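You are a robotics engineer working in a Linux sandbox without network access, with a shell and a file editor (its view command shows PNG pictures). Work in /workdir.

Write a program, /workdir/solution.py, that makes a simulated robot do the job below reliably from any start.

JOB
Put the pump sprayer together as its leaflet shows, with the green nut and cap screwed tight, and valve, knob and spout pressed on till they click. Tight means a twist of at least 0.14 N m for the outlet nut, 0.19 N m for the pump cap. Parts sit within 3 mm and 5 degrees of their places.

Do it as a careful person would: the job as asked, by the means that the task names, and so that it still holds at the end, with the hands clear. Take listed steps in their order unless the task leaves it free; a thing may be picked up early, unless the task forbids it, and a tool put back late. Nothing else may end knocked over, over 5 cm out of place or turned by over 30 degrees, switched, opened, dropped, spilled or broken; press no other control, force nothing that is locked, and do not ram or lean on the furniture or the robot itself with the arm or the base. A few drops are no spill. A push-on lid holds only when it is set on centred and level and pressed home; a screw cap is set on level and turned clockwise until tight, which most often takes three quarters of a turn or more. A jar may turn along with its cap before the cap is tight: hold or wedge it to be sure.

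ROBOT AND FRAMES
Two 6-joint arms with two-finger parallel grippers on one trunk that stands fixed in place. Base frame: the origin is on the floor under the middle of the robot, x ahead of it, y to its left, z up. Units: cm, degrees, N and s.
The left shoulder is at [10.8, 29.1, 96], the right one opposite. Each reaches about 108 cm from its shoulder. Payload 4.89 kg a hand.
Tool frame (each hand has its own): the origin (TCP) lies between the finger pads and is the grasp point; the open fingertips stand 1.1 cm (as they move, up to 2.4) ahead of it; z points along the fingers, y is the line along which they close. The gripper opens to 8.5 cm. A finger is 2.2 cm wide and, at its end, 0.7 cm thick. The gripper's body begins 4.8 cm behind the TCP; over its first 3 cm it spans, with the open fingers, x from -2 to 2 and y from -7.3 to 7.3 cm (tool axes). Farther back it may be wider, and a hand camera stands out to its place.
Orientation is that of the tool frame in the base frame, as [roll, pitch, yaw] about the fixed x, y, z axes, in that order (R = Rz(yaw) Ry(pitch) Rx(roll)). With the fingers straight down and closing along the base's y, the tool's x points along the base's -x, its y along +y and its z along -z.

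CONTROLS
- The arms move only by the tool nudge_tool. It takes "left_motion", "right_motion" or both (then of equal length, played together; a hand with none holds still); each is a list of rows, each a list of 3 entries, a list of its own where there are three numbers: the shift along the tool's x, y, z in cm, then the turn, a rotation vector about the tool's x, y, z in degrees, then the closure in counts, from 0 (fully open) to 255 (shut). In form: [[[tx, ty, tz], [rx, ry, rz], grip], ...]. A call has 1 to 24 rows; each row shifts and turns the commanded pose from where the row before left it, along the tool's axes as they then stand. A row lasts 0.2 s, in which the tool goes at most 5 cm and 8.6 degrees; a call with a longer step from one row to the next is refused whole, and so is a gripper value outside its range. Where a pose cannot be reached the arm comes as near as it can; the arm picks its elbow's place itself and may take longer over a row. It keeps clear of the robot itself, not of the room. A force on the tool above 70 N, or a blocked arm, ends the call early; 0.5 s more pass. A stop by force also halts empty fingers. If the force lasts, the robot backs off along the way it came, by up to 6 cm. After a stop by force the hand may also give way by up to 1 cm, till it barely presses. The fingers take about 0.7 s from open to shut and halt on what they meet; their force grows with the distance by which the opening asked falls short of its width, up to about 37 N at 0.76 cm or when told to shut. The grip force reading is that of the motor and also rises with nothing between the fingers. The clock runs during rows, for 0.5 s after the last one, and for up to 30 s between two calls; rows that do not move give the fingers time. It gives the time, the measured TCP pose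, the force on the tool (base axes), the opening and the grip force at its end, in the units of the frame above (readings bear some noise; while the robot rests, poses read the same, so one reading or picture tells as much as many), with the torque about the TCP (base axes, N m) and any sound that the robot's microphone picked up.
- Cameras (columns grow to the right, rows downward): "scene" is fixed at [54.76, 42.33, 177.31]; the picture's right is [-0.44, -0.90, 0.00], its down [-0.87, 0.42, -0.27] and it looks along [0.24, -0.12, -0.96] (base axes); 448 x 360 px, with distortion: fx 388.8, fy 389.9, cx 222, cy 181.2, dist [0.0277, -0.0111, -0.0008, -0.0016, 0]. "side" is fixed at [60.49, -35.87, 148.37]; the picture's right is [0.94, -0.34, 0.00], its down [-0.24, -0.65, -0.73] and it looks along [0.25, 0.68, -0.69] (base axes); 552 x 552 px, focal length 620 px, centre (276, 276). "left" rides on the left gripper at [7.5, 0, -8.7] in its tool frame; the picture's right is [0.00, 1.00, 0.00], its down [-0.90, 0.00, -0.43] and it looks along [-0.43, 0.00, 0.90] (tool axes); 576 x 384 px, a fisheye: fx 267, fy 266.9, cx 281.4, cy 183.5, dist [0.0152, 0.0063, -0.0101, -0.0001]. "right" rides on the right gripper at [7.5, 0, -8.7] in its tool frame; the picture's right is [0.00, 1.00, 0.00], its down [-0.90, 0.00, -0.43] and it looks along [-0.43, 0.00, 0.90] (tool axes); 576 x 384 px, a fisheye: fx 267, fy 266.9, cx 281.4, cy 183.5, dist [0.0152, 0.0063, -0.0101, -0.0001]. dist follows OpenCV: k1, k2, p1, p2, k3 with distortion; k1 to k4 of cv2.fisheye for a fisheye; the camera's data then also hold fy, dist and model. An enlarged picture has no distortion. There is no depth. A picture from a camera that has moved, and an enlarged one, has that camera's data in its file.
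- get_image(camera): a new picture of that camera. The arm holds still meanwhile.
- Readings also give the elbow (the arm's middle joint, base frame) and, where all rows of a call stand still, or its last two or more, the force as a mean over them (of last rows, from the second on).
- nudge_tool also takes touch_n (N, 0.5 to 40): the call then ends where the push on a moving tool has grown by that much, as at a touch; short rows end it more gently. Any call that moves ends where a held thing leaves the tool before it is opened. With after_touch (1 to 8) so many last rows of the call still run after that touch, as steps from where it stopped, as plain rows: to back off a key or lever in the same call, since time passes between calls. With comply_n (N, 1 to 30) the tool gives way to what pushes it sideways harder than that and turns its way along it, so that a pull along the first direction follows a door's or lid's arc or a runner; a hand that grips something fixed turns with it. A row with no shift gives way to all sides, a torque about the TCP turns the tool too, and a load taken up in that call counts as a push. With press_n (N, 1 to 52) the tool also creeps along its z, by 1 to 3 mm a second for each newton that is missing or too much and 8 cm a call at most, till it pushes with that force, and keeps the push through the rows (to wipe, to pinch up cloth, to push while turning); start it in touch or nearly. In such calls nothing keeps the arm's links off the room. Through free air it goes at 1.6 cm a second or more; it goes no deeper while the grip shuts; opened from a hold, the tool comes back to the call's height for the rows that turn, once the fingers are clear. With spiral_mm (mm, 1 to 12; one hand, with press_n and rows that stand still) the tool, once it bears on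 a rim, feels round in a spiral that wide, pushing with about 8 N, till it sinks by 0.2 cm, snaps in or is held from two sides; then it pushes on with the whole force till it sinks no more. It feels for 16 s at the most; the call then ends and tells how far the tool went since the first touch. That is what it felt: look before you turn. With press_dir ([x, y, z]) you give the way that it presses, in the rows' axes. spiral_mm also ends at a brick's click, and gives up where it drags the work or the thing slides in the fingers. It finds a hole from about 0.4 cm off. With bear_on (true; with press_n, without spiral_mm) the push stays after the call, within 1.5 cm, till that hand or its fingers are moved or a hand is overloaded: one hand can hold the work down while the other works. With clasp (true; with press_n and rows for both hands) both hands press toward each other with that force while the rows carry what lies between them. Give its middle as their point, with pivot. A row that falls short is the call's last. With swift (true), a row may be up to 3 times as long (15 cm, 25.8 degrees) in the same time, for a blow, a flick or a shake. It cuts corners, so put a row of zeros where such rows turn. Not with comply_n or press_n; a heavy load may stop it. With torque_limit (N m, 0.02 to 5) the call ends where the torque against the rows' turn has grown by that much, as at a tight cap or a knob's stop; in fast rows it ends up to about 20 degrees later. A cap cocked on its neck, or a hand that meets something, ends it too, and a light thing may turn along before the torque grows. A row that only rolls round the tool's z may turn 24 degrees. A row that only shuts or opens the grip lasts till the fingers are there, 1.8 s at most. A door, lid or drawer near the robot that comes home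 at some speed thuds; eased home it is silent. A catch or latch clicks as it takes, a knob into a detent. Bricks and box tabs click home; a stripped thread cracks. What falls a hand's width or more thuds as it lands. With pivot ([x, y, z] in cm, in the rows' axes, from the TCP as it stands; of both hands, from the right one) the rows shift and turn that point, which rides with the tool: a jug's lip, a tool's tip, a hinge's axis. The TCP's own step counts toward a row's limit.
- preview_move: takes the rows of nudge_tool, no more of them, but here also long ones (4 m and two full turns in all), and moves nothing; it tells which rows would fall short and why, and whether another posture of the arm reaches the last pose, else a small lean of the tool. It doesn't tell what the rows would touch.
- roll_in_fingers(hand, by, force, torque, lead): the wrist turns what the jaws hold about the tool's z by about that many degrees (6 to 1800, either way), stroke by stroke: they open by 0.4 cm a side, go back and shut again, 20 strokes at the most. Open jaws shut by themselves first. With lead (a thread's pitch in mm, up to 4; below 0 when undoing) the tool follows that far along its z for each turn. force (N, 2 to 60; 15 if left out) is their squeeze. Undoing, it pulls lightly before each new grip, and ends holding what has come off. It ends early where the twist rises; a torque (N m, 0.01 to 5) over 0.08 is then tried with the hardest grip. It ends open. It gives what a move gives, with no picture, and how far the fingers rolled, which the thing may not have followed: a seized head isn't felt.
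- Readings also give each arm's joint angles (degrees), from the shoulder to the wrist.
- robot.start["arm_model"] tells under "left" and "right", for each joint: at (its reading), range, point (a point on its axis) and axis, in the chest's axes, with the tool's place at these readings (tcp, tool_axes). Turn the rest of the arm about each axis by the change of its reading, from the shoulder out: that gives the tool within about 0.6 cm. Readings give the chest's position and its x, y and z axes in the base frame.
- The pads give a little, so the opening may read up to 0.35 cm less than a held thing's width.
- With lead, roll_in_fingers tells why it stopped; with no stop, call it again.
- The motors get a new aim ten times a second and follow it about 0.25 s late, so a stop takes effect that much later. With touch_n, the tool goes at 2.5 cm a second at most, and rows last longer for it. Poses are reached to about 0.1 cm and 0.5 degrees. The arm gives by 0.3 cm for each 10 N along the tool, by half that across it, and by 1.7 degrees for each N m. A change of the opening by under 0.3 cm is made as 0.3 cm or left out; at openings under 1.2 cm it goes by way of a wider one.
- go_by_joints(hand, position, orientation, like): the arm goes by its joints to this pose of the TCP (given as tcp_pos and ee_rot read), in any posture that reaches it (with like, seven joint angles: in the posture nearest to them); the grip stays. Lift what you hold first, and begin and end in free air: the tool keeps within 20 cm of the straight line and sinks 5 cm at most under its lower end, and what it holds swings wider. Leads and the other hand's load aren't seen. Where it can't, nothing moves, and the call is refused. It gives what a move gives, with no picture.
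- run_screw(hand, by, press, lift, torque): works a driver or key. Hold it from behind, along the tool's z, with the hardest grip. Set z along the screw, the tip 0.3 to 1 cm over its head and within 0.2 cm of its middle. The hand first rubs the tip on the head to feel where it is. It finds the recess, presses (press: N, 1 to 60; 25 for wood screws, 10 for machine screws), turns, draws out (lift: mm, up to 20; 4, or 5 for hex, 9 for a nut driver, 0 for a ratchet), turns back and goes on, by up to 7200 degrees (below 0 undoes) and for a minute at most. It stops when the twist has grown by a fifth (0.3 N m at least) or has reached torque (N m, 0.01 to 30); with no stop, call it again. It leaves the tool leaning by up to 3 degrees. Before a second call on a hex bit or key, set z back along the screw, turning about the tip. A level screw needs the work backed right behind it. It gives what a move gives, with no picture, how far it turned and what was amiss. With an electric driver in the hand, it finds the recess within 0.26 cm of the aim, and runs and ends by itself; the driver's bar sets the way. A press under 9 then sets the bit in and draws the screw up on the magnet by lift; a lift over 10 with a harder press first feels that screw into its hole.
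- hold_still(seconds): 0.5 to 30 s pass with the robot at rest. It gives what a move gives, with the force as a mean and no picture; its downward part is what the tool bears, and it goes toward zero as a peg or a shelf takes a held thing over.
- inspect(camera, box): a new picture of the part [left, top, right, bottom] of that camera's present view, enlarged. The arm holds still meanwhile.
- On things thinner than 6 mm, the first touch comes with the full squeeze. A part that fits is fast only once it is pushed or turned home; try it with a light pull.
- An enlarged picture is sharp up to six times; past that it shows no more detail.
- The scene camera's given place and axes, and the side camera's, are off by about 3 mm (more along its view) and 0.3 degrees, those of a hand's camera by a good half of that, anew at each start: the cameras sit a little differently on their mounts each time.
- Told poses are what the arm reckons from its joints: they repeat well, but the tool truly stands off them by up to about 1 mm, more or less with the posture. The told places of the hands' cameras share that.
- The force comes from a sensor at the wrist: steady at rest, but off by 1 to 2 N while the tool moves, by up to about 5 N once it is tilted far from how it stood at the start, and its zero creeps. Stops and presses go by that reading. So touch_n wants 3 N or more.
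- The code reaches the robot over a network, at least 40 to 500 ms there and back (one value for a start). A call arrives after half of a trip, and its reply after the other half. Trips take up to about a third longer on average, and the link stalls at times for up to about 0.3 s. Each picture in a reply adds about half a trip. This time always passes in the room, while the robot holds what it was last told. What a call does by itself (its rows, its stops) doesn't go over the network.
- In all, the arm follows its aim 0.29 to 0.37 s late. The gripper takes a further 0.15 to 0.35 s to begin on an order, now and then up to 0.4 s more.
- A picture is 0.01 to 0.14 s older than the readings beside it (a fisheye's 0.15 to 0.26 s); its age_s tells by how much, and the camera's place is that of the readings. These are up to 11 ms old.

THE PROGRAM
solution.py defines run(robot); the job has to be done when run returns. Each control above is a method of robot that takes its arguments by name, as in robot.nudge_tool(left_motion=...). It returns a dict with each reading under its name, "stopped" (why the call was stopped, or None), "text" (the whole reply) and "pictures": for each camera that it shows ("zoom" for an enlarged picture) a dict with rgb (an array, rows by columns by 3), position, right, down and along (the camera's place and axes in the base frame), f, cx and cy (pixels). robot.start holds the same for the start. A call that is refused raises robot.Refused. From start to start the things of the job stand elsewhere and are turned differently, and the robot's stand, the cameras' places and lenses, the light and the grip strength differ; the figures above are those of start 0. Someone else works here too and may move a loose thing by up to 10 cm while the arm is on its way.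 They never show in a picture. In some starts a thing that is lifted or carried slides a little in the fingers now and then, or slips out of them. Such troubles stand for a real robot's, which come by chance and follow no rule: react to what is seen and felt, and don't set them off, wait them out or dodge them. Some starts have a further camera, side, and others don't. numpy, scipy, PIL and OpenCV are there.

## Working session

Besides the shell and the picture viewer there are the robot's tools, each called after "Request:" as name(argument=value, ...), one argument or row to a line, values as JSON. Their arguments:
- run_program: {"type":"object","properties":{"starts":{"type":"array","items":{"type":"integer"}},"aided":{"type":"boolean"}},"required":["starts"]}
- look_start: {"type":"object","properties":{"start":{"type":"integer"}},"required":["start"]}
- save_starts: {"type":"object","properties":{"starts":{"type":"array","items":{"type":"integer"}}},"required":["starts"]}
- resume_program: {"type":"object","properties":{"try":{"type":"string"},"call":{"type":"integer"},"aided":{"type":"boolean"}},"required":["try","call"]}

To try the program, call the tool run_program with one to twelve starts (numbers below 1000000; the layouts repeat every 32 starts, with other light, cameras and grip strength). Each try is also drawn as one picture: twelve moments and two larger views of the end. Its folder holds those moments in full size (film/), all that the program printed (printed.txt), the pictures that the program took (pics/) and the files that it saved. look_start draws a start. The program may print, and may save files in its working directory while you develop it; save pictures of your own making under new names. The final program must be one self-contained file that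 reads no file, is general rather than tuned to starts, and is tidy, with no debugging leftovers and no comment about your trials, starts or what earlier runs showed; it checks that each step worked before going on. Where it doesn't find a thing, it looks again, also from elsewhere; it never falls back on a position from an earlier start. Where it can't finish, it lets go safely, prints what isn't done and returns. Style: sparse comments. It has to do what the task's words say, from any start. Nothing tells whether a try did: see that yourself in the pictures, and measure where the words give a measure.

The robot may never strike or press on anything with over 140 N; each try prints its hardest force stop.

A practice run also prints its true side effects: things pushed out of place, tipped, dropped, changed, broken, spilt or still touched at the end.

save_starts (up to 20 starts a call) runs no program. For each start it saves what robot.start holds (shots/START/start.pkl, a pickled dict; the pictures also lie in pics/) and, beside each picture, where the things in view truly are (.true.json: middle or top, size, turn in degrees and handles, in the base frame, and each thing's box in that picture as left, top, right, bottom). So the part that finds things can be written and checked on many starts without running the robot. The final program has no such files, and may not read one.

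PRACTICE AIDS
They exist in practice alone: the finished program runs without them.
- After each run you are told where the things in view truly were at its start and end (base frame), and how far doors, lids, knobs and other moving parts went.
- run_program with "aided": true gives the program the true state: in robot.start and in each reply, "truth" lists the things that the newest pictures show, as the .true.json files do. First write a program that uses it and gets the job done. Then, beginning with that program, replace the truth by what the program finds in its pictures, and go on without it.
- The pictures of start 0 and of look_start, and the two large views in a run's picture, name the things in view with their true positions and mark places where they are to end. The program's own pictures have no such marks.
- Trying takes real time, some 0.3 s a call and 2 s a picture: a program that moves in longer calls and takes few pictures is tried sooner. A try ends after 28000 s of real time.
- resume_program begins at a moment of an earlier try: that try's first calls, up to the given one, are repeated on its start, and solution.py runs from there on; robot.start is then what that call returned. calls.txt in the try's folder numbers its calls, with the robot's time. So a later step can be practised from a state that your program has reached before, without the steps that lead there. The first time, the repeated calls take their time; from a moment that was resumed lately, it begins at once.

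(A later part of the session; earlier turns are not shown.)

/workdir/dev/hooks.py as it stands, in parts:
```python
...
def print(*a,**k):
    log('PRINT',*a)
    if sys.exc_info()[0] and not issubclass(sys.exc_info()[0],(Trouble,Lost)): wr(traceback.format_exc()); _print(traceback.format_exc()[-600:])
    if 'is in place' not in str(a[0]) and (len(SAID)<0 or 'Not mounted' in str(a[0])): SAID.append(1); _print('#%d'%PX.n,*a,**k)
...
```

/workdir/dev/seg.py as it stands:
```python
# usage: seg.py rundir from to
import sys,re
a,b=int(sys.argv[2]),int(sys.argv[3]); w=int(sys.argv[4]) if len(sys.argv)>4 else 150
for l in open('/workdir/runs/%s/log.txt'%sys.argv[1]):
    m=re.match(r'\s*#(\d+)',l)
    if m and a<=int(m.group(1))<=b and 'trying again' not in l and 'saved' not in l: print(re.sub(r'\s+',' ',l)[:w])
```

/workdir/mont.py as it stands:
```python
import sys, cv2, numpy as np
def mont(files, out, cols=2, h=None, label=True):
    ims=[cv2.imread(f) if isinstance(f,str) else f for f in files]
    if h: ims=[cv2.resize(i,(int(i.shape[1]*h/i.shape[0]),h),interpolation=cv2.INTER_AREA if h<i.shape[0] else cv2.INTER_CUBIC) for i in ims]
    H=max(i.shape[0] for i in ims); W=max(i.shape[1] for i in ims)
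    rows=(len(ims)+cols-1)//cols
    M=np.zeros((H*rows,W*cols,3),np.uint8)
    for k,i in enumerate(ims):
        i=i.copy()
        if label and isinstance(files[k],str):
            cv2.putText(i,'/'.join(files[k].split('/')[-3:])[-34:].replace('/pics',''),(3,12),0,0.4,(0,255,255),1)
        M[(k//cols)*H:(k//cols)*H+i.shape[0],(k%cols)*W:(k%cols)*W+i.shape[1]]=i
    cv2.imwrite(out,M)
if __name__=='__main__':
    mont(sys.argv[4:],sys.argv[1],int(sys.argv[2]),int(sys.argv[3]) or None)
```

Request:
run_program(
  starts=[96,108,111,112,115,117,122,125],
  aided=true,
)

```text
start 96: the program ran to its end; ended at 1049 s after 494 calls; force stops 0; side effects: none; picture: runs/050_start96/film.png
truly, at the start (base frame, cm): sprayer tank middle [88.3, 37.0, 78.5], turned -37.0 degrees; suction tube middle [84.7, 54.1, 79.1], turned -95.0 degrees; sealing ring middle [90.1, 6.9, 72.4], turned -141.0 degrees; pump barrel middle [89.3, 59.3, 76.9], turned 7.0 degrees; pump plunger middle [91.2, 53.5, 80.0], turned -95.0 degrees; outlet nut middle [103.5, 4.9, 73.4], turned -76.0 degrees; safety valve middle [70.6, 39.6, 73.2], turned -138.0 degrees; pump cap middle [67.0, 5.2, 73.5], turned 177.0 degrees; pump knob middle [77.6, 12.4, 73.5], turned -14.0 degrees; spray spout middle [69.6, 56.9, 72.9], turned -61.0 degrees; spout rest middle [77.2, 24.3, 73.2], turned -90.0 degrees
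truly, at the end (base frame, cm): sprayer tank middle [92.8, 35.7, 78.5], turned -30.0 degrees; suction tube middle [86.2, 39.6, 79.1], turned -168.0 degrees; sealing ring middle [90.1, 37.3, 82.8], turned -154.0 degrees; pump barrel middle [90.2, 37.3, 80.9], turned -123.0 degrees; pump plunger middle [84.5, 49.0, 72.9], turned 90.0 degrees; outlet nut middle [86.3, 39.5, 84.7], turned 79.0 degrees; safety valve middle [87.9, 33.3, 84.4], turned 15.0 degrees; pump cap middle [67.0, 5.2, 73.5], turned 177.0 degrees; pump knob middle [77.6, 12.4, 73.5], turned -14.0 degrees; spray spout middle [69.6, 56.9, 72.9], turned -61.0 degrees
truly, parts that move: brown carton right top flap turns from 90 (shut) to 0 (open) degrees: -0 at the start, -0 to -0 on the way, -0 at the end
DROPS ['barrel', 'cap', 'plunger', 'spout']
#490 Not mounted: plunger, cap, knob, spout. The reason: the fingers met something on their way to the plunger.
real cpu 205

start 108: the program ran to its end; ended at 1236 s after 607 calls; force stops 0; side effects: none; picture: runs/050_start108/film.png
truly, at the start (base frame, cm): sprayer tank middle [88.0, 34.8, 78.5], turned 81.0 degrees; suction tube middle [73.2, 51.0, 79.1], turned -62.0 degrees; sealing ring middle [81.8, 7.1, 72.4], turned -59.0 degrees; pump barrel middle [85.7, 20.0, 76.9], turned -36.0 degrees; pump plunger middle [78.9, 54.1, 80.0], turned -62.0 degrees; outlet nut middle [64.5, 21.0, 73.4], turned -169.0 degrees; safety valve middle [71.6, 5.9, 73.2], turned -18.0 degrees; pump cap middle [72.5, 16.1, 73.5], turned 81.0 degrees; pump knob middle [64.3, 44.2, 73.5], turned -3.0 degrees; spray spout middle [81.6, 6.6, 73.5], turned 153.0 degrees; parts block middle [78.7, 54.0, 75.7], turned -62.0 degrees
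truly, at the end (base frame, cm): sprayer tank middle [89.6, 34.5, 78.5], turned 61.0 degrees; suction tube middle [85.9, 27.9, 79.1], turned -96.0 degrees; sealing ring middle [88.2, 32.0, 82.8], turned -58.0 degrees; pump barrel middle [88.1, 31.9, 80.9], turned -53.0 degrees; pump plunger middle [88.1, 31.8, 83.6], turned -95.0 degrees; outlet nut middle [85.8, 27.9, 84.7], turned 132.0 degrees; safety valve middle [92.1, 29.6, 84.4], turned 176.0 degrees; pump cap middle [88.1, 31.9, 84.9], turned 116.0 degrees; pump knob middle [88.1, 31.8, 90.6], turned -79.0 degrees; spray spout middle [85.2, 26.7, 87.4], turned 61.0 degrees
DROPS ['cap', 'knob', 'spout', 'valve']
real cpu 293

start 111: the program ran to its end; ended at 2878 s after 1378 calls; force stops 0; side effects: none; picture: runs/050_start111/film.png
truly, at the start (base frame, cm): sprayer tank middle [73.9, 35.4, 78.5], turned 3.0 degrees; suction tube middle [62.4, 48.9, 79.1], turned -88.0 degrees; sealing ring middle [78.5, 18.9, 72.4], turned -157.0 degrees; pump barrel middle [74.8, 56.5, 76.9], turned 25.0 degrees; pump plunger middle [68.9, 49.1, 80.0], turned -88.0 degrees; outlet nut middle [87.4, 7.5, 73.4], turned 63.0 degrees; safety valve middle [59.2, 20.5, 73.2], turned 147.0 degrees; pump cap middle [62.2, 11.8, 73.5], turned -39.0 degrees; pump knob middle [76.5, 8.0, 73.5], turned -155.0 degrees; spray spout middle [75.7, 22.1, 72.7], turned 40.0 degrees; parts block middle [68.7, 49.1, 75.7], turned -88.0 degrees; spout rest middle [67.2, 24.3, 73.2], turned -90.0 degrees
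truly, at the end (base frame, cm): sprayer tank middle [75.8, 34.5, 78.5], turned 6.0 degrees; suction tube middle [102.1, 4.1, 72.6], turned -98.0 degrees; sealing ring middle [78.5, 18.9, 72.4], turned -157.0 degrees; pump barrel middle [74.8, 56.5, 76.9], turned 25.0 degrees; pump plunger middle [68.9, 49.1, 80.0], turned -88.0 degrees; outlet nut middle [87.4, 7.5, 73.4], turned 63.0 degrees; safety valve middle [59.2, 20.5, 73.2], turned 147.0 degrees; pump cap middle [62.2, 11.8, 73.5], turned -39.0 degrees; pump knob middle [76.5, 8.0, 73.5], turned -155.0 degrees; spray spout middle [75.7, 22.1, 72.7], turned 40.0 degrees
truly, parts that move: brown carton right top flap turns from 90 (shut) to 0 (open) degrees: -0 at the start, -0 to -0 on the way, -0 at the end
DROPS ['knob', 'nut', 'plunger', 'tube']
#1375 Not mounted: tube, nut, valve, ring, barrel, plunger, cap, knob, spout. The reason: the tube cannot be taken the right way.
real cpu 322

start 112: the program ran to its end; ended at 1269 s after 752 calls; force stops 0; side effects: none; picture: runs/050_start112/film.png
truly, at the start (base frame, cm): sprayer tank middle [83.8, 30.5, 78.5], turned -24.0 degrees; suction tube middle [74.9, 48.4, 79.1], turned -88.0 degrees; sealing ring middle [91.3, 12.2, 72.4], turned 105.0 degrees; pump barrel middle [65.3, 43.7, 76.9], turned -75.0 degrees; pump plunger middle [81.4, 48.7, 80.0], turned -88.0 degrees; outlet nut middle [71.7, 1.1, 73.4], turned 117.0 degrees; safety valve middle [89.1, -2.8, 73.2], turned -175.0 degrees; pump cap middle [62.9, 8.8, 73.5], turned 102.0 degrees; pump knob middle [65.3, 30.8, 73.5], turned 64.0 degrees; spray spout middle [82.9, 6.6, 72.9], turned 115.0 degrees; spout rest middle [72.2, 19.3, 73.2], turned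 -90.0 degrees; parts block middle [81.1, 48.6, 75.7], turned -88.0 degrees
truly, at the end (base frame, cm): sprayer tank middle [81.4, 26.8, 78.5], turned -32.0 degrees; suction tube middle [75.0, 30.8, 79.1], turned -161.0 degrees; sealing ring middle [78.9, 28.5, 82.8], turned 73.0 degrees; pump barrel middle [78.8, 28.4, 80.9], turned 31.0 degrees; pump plunger middle [78.8, 28.3, 83.7], turned -96.0 degrees; outlet nut middle [75.0, 30.8, 84.7], turned 10.0 degrees; safety valve middle [76.4, 24.5, 84.4], turned 81.0 degrees; pump cap middle [78.9, 28.4, 84.9], turned 80.0 degrees; pump knob middle [78.8, 28.3, 90.6], turned 66.0 degrees; spray spout middle [73.8, 31.5, 87.4], turned -32.0 degrees
truly, parts that move: brown carton right top flap turns from 90 (shut) to 0 (open) degrees: -0 at the start, -0 to -0 on the way, -0 at the end
DROPS ['barrel', 'nut', 'plunger', 'valve']
real cpu 152

start 115: the program ran to its end; ended at 225 s after 131 calls; force stops 0; side effects: none; picture: runs/050_start115/film.png
truly, at the start (base frame, cm): sprayer tank middle [73.9, -39.7, 78.5], turned -69.0 degrees; suction tube middle [78.2, -19.6, 79.1], turned -137.0 degrees; sealing ring middle [55.0, -58.6, 72.4], turned -88.0 degrees; pump barrel middle [88.6, -18.3, 76.9], turned -60.0 degrees; pump plunger middle [82.6, -24.4, 80.0], turned -137.0 degrees; outlet nut middle [45.5, -39.5, 73.4], turned -138.0 degrees; safety valve middle [55.0, -27.1, 73.2], turned -104.0 degrees; pump cap middle [68.4, -55.6, 73.5], turned -95.0 degrees; pump knob middle [61.6, -64.3, 73.5], turned 136.0 degrees; spray spout middle [43.8, -55.4, 72.9], turned 134.0 degrees; parts block middle [82.5, -24.2, 75.7], turned -137.0 degrees; spout rest middle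 [57.6, -37.4, 73.2], turned -135.0 degrees
truly, at the end (base frame, cm): sprayer tank middle [70.9, -62.9, 80.9], turned 24.0 degrees; suction tube middle [67.9, -63.6, 73.8], turned -154.0 degrees; sealing ring middle [55.0, -58.6, 72.4], turned -88.0 degrees; pump barrel middle [88.8, -13.5, 77.1], turned -72.0 degrees; pump plunger middle [86.8, -17.8, 80.0], turned -117.0 degrees; outlet nut middle [65.0, -57.5, 73.5], turned -176.0 degrees; safety valve middle [55.0, -27.1, 73.2], turned -104.0 degrees; pump cap middle [62.6, -75.1, 73.5], turned -88.0 degrees; pump knob middle [58.9, -71.2, 73.5], turned 146.0 degrees; spray spout middle [43.8, -55.4, 72.9], turned 134.0 degrees
DROPS ['barrel', 'cap', 'knob', 'plunger']
#128 Not mounted: nut, valve, ring, barrel, plunger, cap, knob, spout. The reason: the tank is not to be found.
real cpu 47

start 117: the program ran to its end; ended at 1026 s after 463 calls; force stops 0; side effects: none; picture: runs/050_start117/film.png
truly, at the start (base frame, cm): sprayer tank middle [63.6, 34.4, 78.5], turned -17.0 degrees; suction tube middle [56.3, 52.2, 79.1], turned -87.0 degrees; sealing ring middle [69.7, 20.7, 72.4], turned 175.0 degrees; pump barrel middle [50.5, 57.1, 76.9], turned -63.0 degrees; pump plunger middle [62.8, 52.6, 80.0], turned -87.0 degrees; outlet nut middle [59.1, 5.7, 73.4], turned 26.0 degrees; safety valve middle [67.1, 12.2, 73.2], turned 125.0 degrees; pump cap middle [71.1, 5.3, 73.5], turned 164.0 degrees; pump knob middle [81.9, 24.9, 73.5], turned -64.0 degrees; spray spout middle [79.7, 7.0, 72.9], turned 90.0 degrees; parts block middle [62.5, 52.6, 75.7], turned -87.0 degrees; spout rest middle [62.2, 24.3, 73.2], turned -90.0 degrees
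truly, at the end (base frame, cm): sprayer tank middle [63.2, 35.1, 78.5], turned -10.0 degrees; suction tube middle [55.6, 36.4, 79.1], turned -46.0 degrees; sealing ring middle [60.2, 35.7, 82.8], turned -169.0 degrees; pump barrel middle [59.5, 58.0, 73.8], turned -82.0 degrees; pump plunger middle [80.9, 46.4, 72.9], turned -177.0 degrees; outlet nut middle [55.7, 36.4, 84.7], turned 118.0 degrees; safety valve middle [59.5, 31.1, 84.4], turned -74.0 degrees; pump cap middle [71.1, 5.3, 73.5], turned 164.0 degrees; pump knob middle [81.9, 24.9, 73.5], turned -64.0 degrees; spray spout middle [79.7, 7.0, 72.9], turned 90.0 degrees
DROPS ['barrel', 'cap', 'plunger', 'tube']
#458 Not mounted: barrel, plunger, cap, knob, spout. The reason: there is no room to take the barrel.
real cpu 349

start 122: the program ran to its end; ended at 1176 s after 678 calls; force stops 0; side effects: none; picture: runs/050_start122/film.png
truly, at the start (base frame, cm): sprayer tank middle [75.9, -38.3, 78.5], turned -78.0 degrees; suction tube middle [76.7, -16.6, 79.1], turned -139.0 degrees; sealing ring middle [46.9, -45.6, 72.4], turned -74.0 degrees; pump barrel middle [93.7, -27.8, 76.9], turned 67.0 degrees; pump plunger middle [80.9, -21.5, 80.0], turned -139.0 degrees; outlet nut middle [55.1, -50.6, 73.4], turned 66.0 degrees; safety valve middle [67.8, -19.3, 73.2], turned 163.0 degrees; pump cap middle [63.0, -66.8, 73.5], turned -52.0 degrees; pump knob middle [67.4, -52.5, 73.5], turned -169.0 degrees; spray spout middle [50.2, -59.3, 72.9], turned -154.0 degrees; spout rest middle [57.6, -37.4, 73.2], turned -135.0 degrees; parts block middle [80.8, -21.3, 75.7], turned -139.0 degrees
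truly, at the end (base frame, cm): sprayer tank middle [76.5, -38.3, 78.5], turned -90.0 degrees; suction tube middle [76.4, -30.7, 79.1], turned -160.0 degrees; sealing ring middle [76.3, -35.3, 82.8], turned -146.0 degrees; pump barrel middle [76.5, -35.3, 80.9], turned 81.0 degrees; pump plunger middle [76.5, -35.3, 83.6], turned -165.0 degrees; outlet nut middle [76.5, -30.7, 84.7], turned 29.0 degrees; safety valve middle [71.9, -35.3, 84.4], turned 8.0 degrees; pump cap middle [76.5, -35.3, 84.9], turned 6.0 degrees; pump knob middle [76.5, -35.3, 90.6], turned 100.0 degrees; spray spout middle [76.5, -29.4, 87.4], turned -90.0 degrees
truly, parts that move: brown carton right top flap turns from 90 (shut) to 0 (open) degrees: -0 at the start, -0 to -0 on the way, -0 at the end; brown carton right wall turns from 90 (shut) to 0 (open) degrees: 2 at the start, 2 to 2 on the way, 2 at the end; brown carton back top flap turns from 90 (shut) to 0 (open) degrees: 0 at the start, 0 to 0 on the way, 0 at the end
DROPS ['knob', 'ring', 'spout', 'valve']
real cpu 113

start 125: the program ran to its end; ended at 1558 s after 723 calls; force stops 0; side effects: none; picture: runs/050_start125/film.png
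truly, at the start (base frame, cm): sprayer tank middle [70.7, 35.6, 78.5], turned -35.0 degrees; suction tube middle [63.1, 50.4, 79.1], turned -88.0 degrees; sealing ring middle [59.7, 5.5, 72.4], turned -178.0 degrees; pump barrel middle [78.2, 58.4, 76.9], turned 101.0 degrees; pump plunger middle [69.6, 50.6, 80.0], turned -88.0 degrees; outlet nut middle [80.3, 2.2, 73.4], turned -63.0 degrees; safety valve middle [84.1, 20.7, 73.2], turned -12.0 degrees; pump cap middle [57.2, 16.1, 73.5], turned -24.0 degrees; pump knob middle [69.0, 19.1, 73.5], turned -96.0 degrees; spray spout middle [84.9, 45.4, 72.9], turned -94.0 degrees; parts block middle [69.3, 50.6, 75.7], turned -88.0 degrees; spout rest middle [62.2, 24.3, 73.2], turned -90.0 degrees
truly, at the end (base frame, cm): sprayer tank middle [57.8, 35.6, 78.5], turned -39.0 degrees; suction tube middle [51.9, 40.4, 79.1], turned -17.0 degrees; sealing ring middle [55.6, 37.6, 82.8], turned 151.0 degrees; pump barrel middle [55.4, 37.5, 80.9], turned 115.0 degrees; pump plunger middle [55.4, 37.5, 83.6], turned -109.0 degrees; outlet nut middle [51.8, 40.4, 84.7], turned 149.0 degrees; safety valve middle [52.6, 33.9, 84.4], turned -156.0 degrees; pump cap middle [55.4, 37.5, 84.9], turned -8.0 degrees; pump knob middle [55.4, 37.5, 90.6], turned 38.0 degrees; spray spout middle [50.8, 41.2, 87.4], turned -38.0 degrees
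truly, parts that move: brown carton right top flap turns from 90 (shut) to 0 (open) degrees: -0 at the start, -0 to -0 on the way, -0 at the end; brown carton back top flap turns from 90 (shut) to 0 (open) degrees: 0 at the start, 0 to 0 on the way, 0 at the end
DROPS ['knob', 'nut', 'plunger', 'tube']
real cpu 184
```

```bash
cd /workdir && python3 dev/seg.py 050_start115 46 100 140 | head -40; ls runs/050_start115/film
```

```text
#46 t79 fit v0046_09_tank 0.78 d [ 0.02 0.02 -0. ] r [-0. -0. 0.6] 
#46 t79 VERIFY v0046_10_tube 0.91 d [ 0.01 0.01 -0.04] r [-0.3 0.4 0.1] 
#46 t79 done tube cpu 2 truth@46 [71.1, -32.5, 79.1] tilt 0 yaw -143.0 truth@46 [73.9, -39.7, 78.5] tilt 0 yaw -69.0 
#46 t79 PRINT The tube is in place. 
#46 t79 plan nut 5.42 up tilt 35 roll 43 cpu 0.7 
#50 t86 fit v0050_11_nut 0.79 d [-0.09 0.05 0.01] r [0.1 0.1 0.2] 
#50 t86 take nut [ 45.44 -39.34 73.46] tilt 90 truth@50 [45.5, -39.5, 73.4] tilt 90 yaw -138.0 
#54 t92 took nut 2.89 2.9 32.4 [-1.1 0.5 -1.4] 
#54 t92 carry nut 14 z 77 77 77 
#57 t97 fit v0057_12_nut 0.76 d [ 0.12 -0.02 0. ] r [-0.3 0.6 -0.4] 
#58 t99 lower from [ 1.87 -22.78 2.33] truth@58 [52.3, -47.1, 76.0] tilt 1 yaw -151.0 
 #59 t101 nudge_tool: row 7 (right hand): touch 
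#59 t101 lowered to [ 1.91 -22.77 0.31] [1.1 0.7 3.6] 
#61 t104 plan nut 1.51 mount tilt 0 roll 12 cpu 0.1 
#65 t110 fit v0065_13_nut 0.77 d [0.02 0.04 0.03] r [0.3 0.1 0. ] 
#65 t110 take nut [ 52.36 -47.05 74.01] tilt 0 truth@65 [52.4, -47.1, 74.0] tilt 0 yaw -152.0 
#69 t117 took nut 2.31 2.46 32.9 [-0.8 0.2 -0.4] 
#69 t117 carry nut 11 z 79 94 91 
#72 t122 fit v0072_14_nut 0.76 d [ 0.06 0.06 -0.1 ] r [-0.1 -1.2 -0. ] 
#72 t122 fit v0072_15_tank 0.69 d [-0.02 -0.03 0. ] r [-0. -0. -0.7] 
#77 t128 lower from [-4.59 0.04 13.41] truth@77 [71.2, -32.6, 87.2] tilt 1 yaw -152.0 
 #78 t130 nudge_tool: row 6 (right hand): touch 
#78 t130 lowered to [-4.6 0.08 12.01] [ 0.1 0.5 -3.1] 
#83 t135 fit v0083_16_nut 0.75 d [ 0.01 -0.02 -0.02] r [ 0. -0.3 -0. ] 
#83 t135 fit v0083_17_tank 0.28 d [-0.27 -1.41 0. ] r [-0. -0. -6.7] 
#83 t135 fit v0083_18_tank 0.21 d [-0.24 -2.52 -0. ] r [ 0. 0. 10.3] 
#86 t139 fit v0086_19_tank 0.09 d [-0.26 0.39 -0. ] r [0. 0. 5.6] 
#86 t139 fit v0086_20_tank 0.19 d [ 2.1 -2.1 -0. ] r [ 0. -0. 30.2] 
#86 t139 PRINT FIND tank 
#88 t142 SEARCH 1.5s v0088_21_tank none 
#91 t146 SEARCH 2.1s v0091_22_tank none 
#91 t146 carry nut 17 z 92 112 112 
00_0s.png
01_33s.png
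02_44s.png
03_61s.png
04_77s.png
05_90s.png
06_109s.png
07_124s.png
08_146s.png
09_176s.png
10_199s.png
11_225s.png
```

```bash
cd /workdir && r=runs/050_start115; python3 mont.py tmp/m.jpg 3 400 $r/v0072_14_nut.jpg $r/v0072_15_tank.jpg $r/v0083_17_tank.jpg $r/film/07_124s.png $r/film/08_146s.png $r/film/11_225s.png; sed -n 77,86p $r/calls.txt; python3 dev/seg.py 050_start115 91 131 140 | grep -v SEARCH | head
```

```text
77 128.5 s hold_still
78 130.3 s nudge_tool
79 131.4 s nudge_tool
80 132.7 s nudge_tool
81 133.9 s nudge_tool
82 135.1 s hold_still
83 135.4 s inspect
84 137.8 s nudge_tool
85 139.0 s hold_still
86 139.3 s inspect
#91 t146 carry nut 17 z 92 112 112 
#101 t153 carry nut 10 z 112 112 92 
#104 t165 carry nut 5 z 92 92 92 
#107 t171 carry nut 7 z 92 92 92 
#110 t177 carry nut 9 z 92 92 92 
#113 t183 carry nut 10 z 92 92 92 
#116 t190 carry nut 5 z 92 92 90 
#119 t195 carry nut 8 z 90 92 92 
#122 t201 carry nut 11 z 92 92 90 
 #123 t207 nudge_tool: thud 
```

View /workdir/tmp/m.jpg

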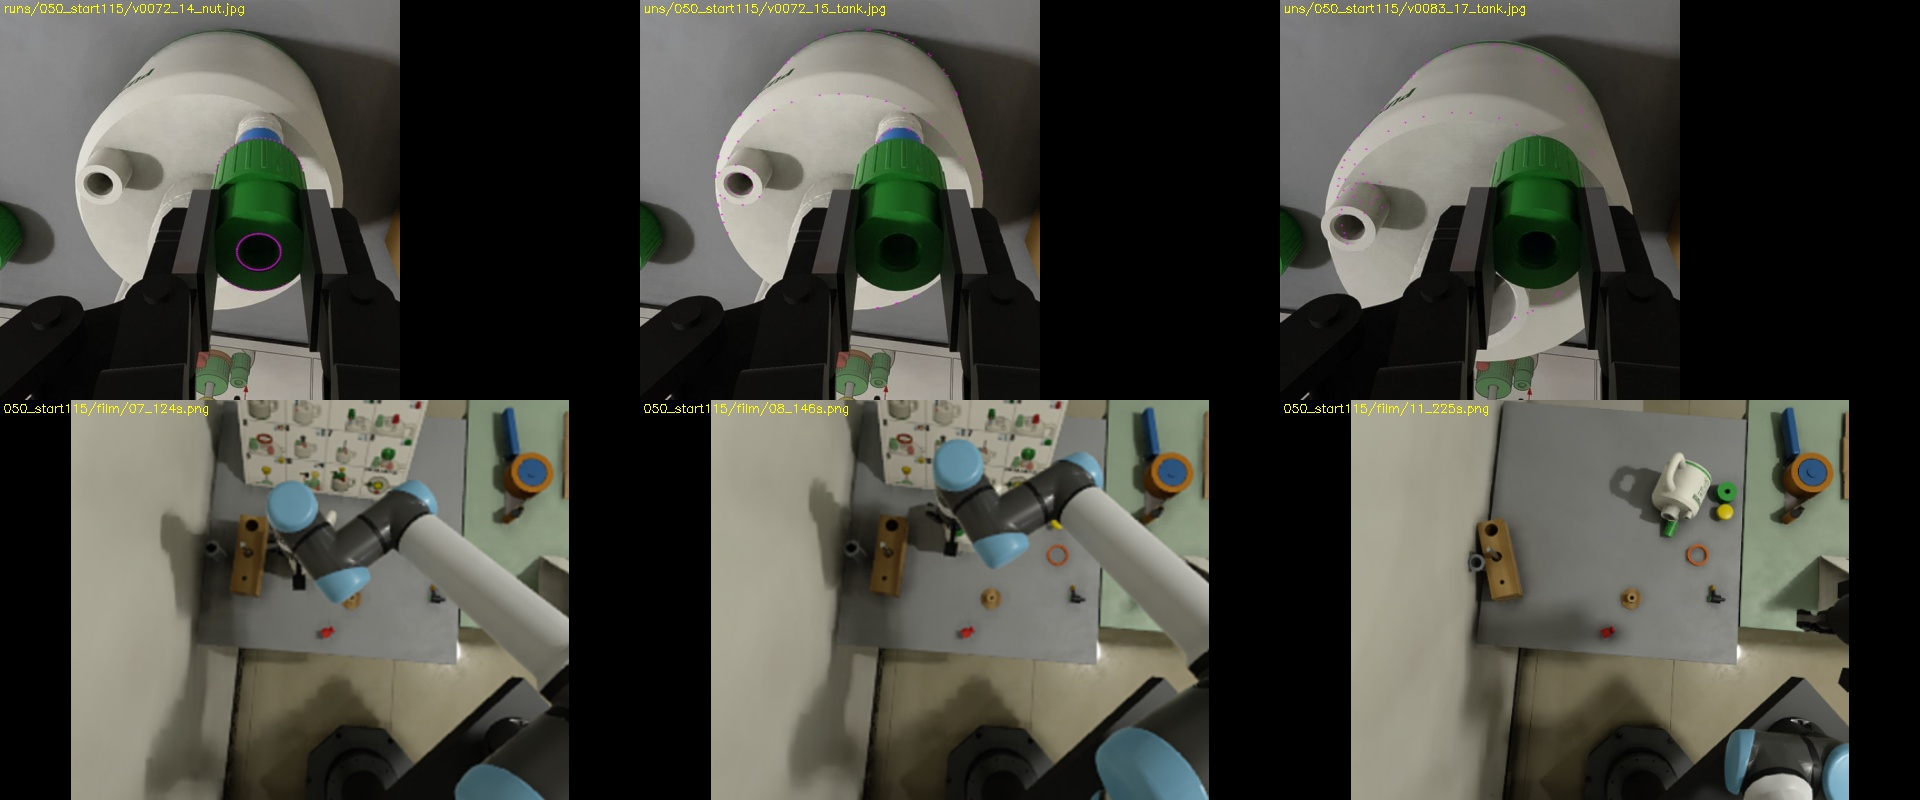

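```bash
cd /workdir && cat > solution.py <<'EOF'
def run(robot):
    s=robot.start
    def show(r):
        p=robot.get_image(camera='right')
        print(r['right_tcp_pos'],r['right_force'],r['right_torque'],r.get('stopped') and 'STOP',r.get('heard'),[(t['name'][-4:],t['centre'],t.get('tilt'),t.get('yaw')) for t in p['truth'] if t['name'][-4:] in('tank',' nut','tube')])
    print(s['text'][:400])
    show(s); show(robot.hold_still(seconds=0.5))
    show(robot.nudge_tool(right_motion=[[[0,0,0.45],[0,0,0],255]]*4,touch_n=4))
    show(robot.hold_still(seconds=0.5))
    show(robot.nudge_tool(right_motion=[[[0,0,0],[0,0,0],255]]*6,press_n=8))
    show(robot.nudge_tool(right_motion=[[[0,0,-0.45],[0,0,0],255]]*3))
    show(robot.hold_still(seconds=0.5))
EOF
```

```text
(no output)
```

Request:
resume_program(
  try="050_start115",
  call=78,
  aided=true,
)

```text
start 115: the program ran to its end; ended at 142 s after 13 calls; force stops 0; side effects: ps nut is still touched; picture: runs/051_start115/film.png
truly, at the start (base frame, cm): sprayer tank middle [73.9, -39.7, 78.5], turned -69.0 degrees; suction tube middle [78.2, -19.6, 79.1], turned -137.0 degrees; sealing ring middle [55.0, -58.6, 72.4], turned -88.0 degrees; pump barrel middle [88.6, -18.3, 76.9], turned -60.0 degrees; pump plunger middle [82.6, -24.4, 80.0], turned -137.0 degrees; outlet nut middle [45.5, -39.5, 73.4], turned -138.0 degrees; safety valve middle [55.0, -27.1, 73.2], turned -104.0 degrees; pump cap middle [68.4, -55.6, 73.5], turned -95.0 degrees; pump knob middle [61.6, -64.3, 73.5], turned 136.0 degrees; spray spout middle [43.8, -55.4, 72.9], turned 134.0 degrees; parts block middle [82.5, -24.2, 75.7], turned -137.0 degrees; spout rest middle [57.6, -37.4, 73.2], turned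 -135.0 degrees
truly, at the end (base frame, cm): sprayer tank middle [73.9, -39.7, 79.3], turned -69.0 degrees; suction tube middle [71.2, -32.5, 80.0], turned -143.0 degrees; sealing ring middle [55.0, -58.6, 72.4], turned -88.0 degrees; pump barrel middle [88.6, -18.3, 76.9], turned -60.0 degrees; pump plunger middle [82.6, -24.4, 80.0], turned -137.0 degrees; outlet nut middle [71.2, -32.6, 86.2], turned -152.0 degrees; safety valve middle [55.0, -27.1, 73.2], turned -104.0 degrees; pump cap middle [68.4, -55.6, 73.5], turned -95.0 degrees; pump knob middle [61.6, -64.3, 73.5], turned 136.0 degrees; spray spout middle [43.8, -55.4, 72.9], turned 134.0 degrees; parts block middle [82.5, -24.2, 75.7], turned -137.0 degrees; spout rest middle [57.6, -37.4, 73.2], turned -135.0 degrees; sprayer leaflet middle [91.0, -57.4, 85.3], turned -137.0 degrees
t: 130.3
left_tcp_pos: [26.75, 21.73, 111.93]
left_ee_rot: [-179.8, 0.1, 163.4]
left_force: [0.2, -0.7, -0.4]
left_torque: [0.11, 0.01, -0.01]
left_finger_gap: 8.53
left_grip_force: 0.0
left_joint angles: [16.6, -33.3, 0.0, 116.6, 83.4, 89.8, 0.0]
left_elbow: [-16.5, 48.0, 131.5]
right_tcp_pos: [71.21, -32.56, 88.73]
right_ee_rot: [-179.4, -1.3, 141.4]
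right_force: [0.1, 0.5, -3.1]
right_torque: [
[71.21, -32.56, 88.73] [0.1, 0.5, -3.1] [0.02, 0.05, -0.01] STOP None [('tank', [73.9, -39.7, 79.0], 1, -69.0), ('tube', [71.2, -32.5, 79.7], 1, -143.0), (' nut', [71.2, -32.6, 85.9], 1, -152.0)]
[71.21, -32.56, 88.68] [-0.4, 0.4, -2.9] [0.05, -0.02, -0.01] None None [('tank', [73.9, -39.7, 79.0], 1, -69.0), ('tube', [71.2, -32.5, 79.6], 1, -143.0), (' nut', [71.2, -32.6, 85.8], 1, -152.0)]
[71.25, -32.57, 88.15] [-0.7, 0.9, 1.0] [-0.17, -0.2, -0.02] STOP None [('tank', [74.0, -39.7, 78.5], 0, -69.0), ('tube', [71.2, -32.6, 79.1], 0, -143.0), (' nut', [71.3, -32.6, 85.3], 0, -152.0)]
[71.25, -32.57, 88.15] [-0.4, 0.4, -0.2] [-0.13, -0.22, -0.02] None None [('tank', [74.0, -39.7, 78.5], 0, -69.0), ('tube', [71.2, -32.6, 79.1], 0, -143.0), (' nut', [71.3, -32.6, 85.3], 0, -152.0)]
[71.23, -32.57, 88.14] [-2.6, 0.5, 8.5] [-0.1, -0.15, 0.0] None None [('tank', [74.0, -39.7, 78.5], 0, -69.0), ('tube', [71.2, -32.6, 79.1], 0, -143.0), (' nut', [71.2, -32.6, 85.3], 0, -152.0)]
[71.21, -32.59, 89.08] [-0.8, 0.2, -3.0] [0.07, -0.07, -0.01] None None [('tank', [73.9, -39.7, 79.4], 1, -69.0), ('tube', [71.2, -32.5, 80.0], 1, -143.0), (' nut', [71.2, -32.6, 86.2], 0, -152.0)]
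[71.22, -32.59, 89.08] [-0.5, -0.2, -2.8] [0.12, -0.05, -0.01] None None [('tank', [73.9, -39.7, 79.3], 1, -69.0), ('tube', [71.2, -32.5, 80.0], 1, -143.0), (' nut', [71.2, -32.6, 86.2], 0, -152.0)]
```

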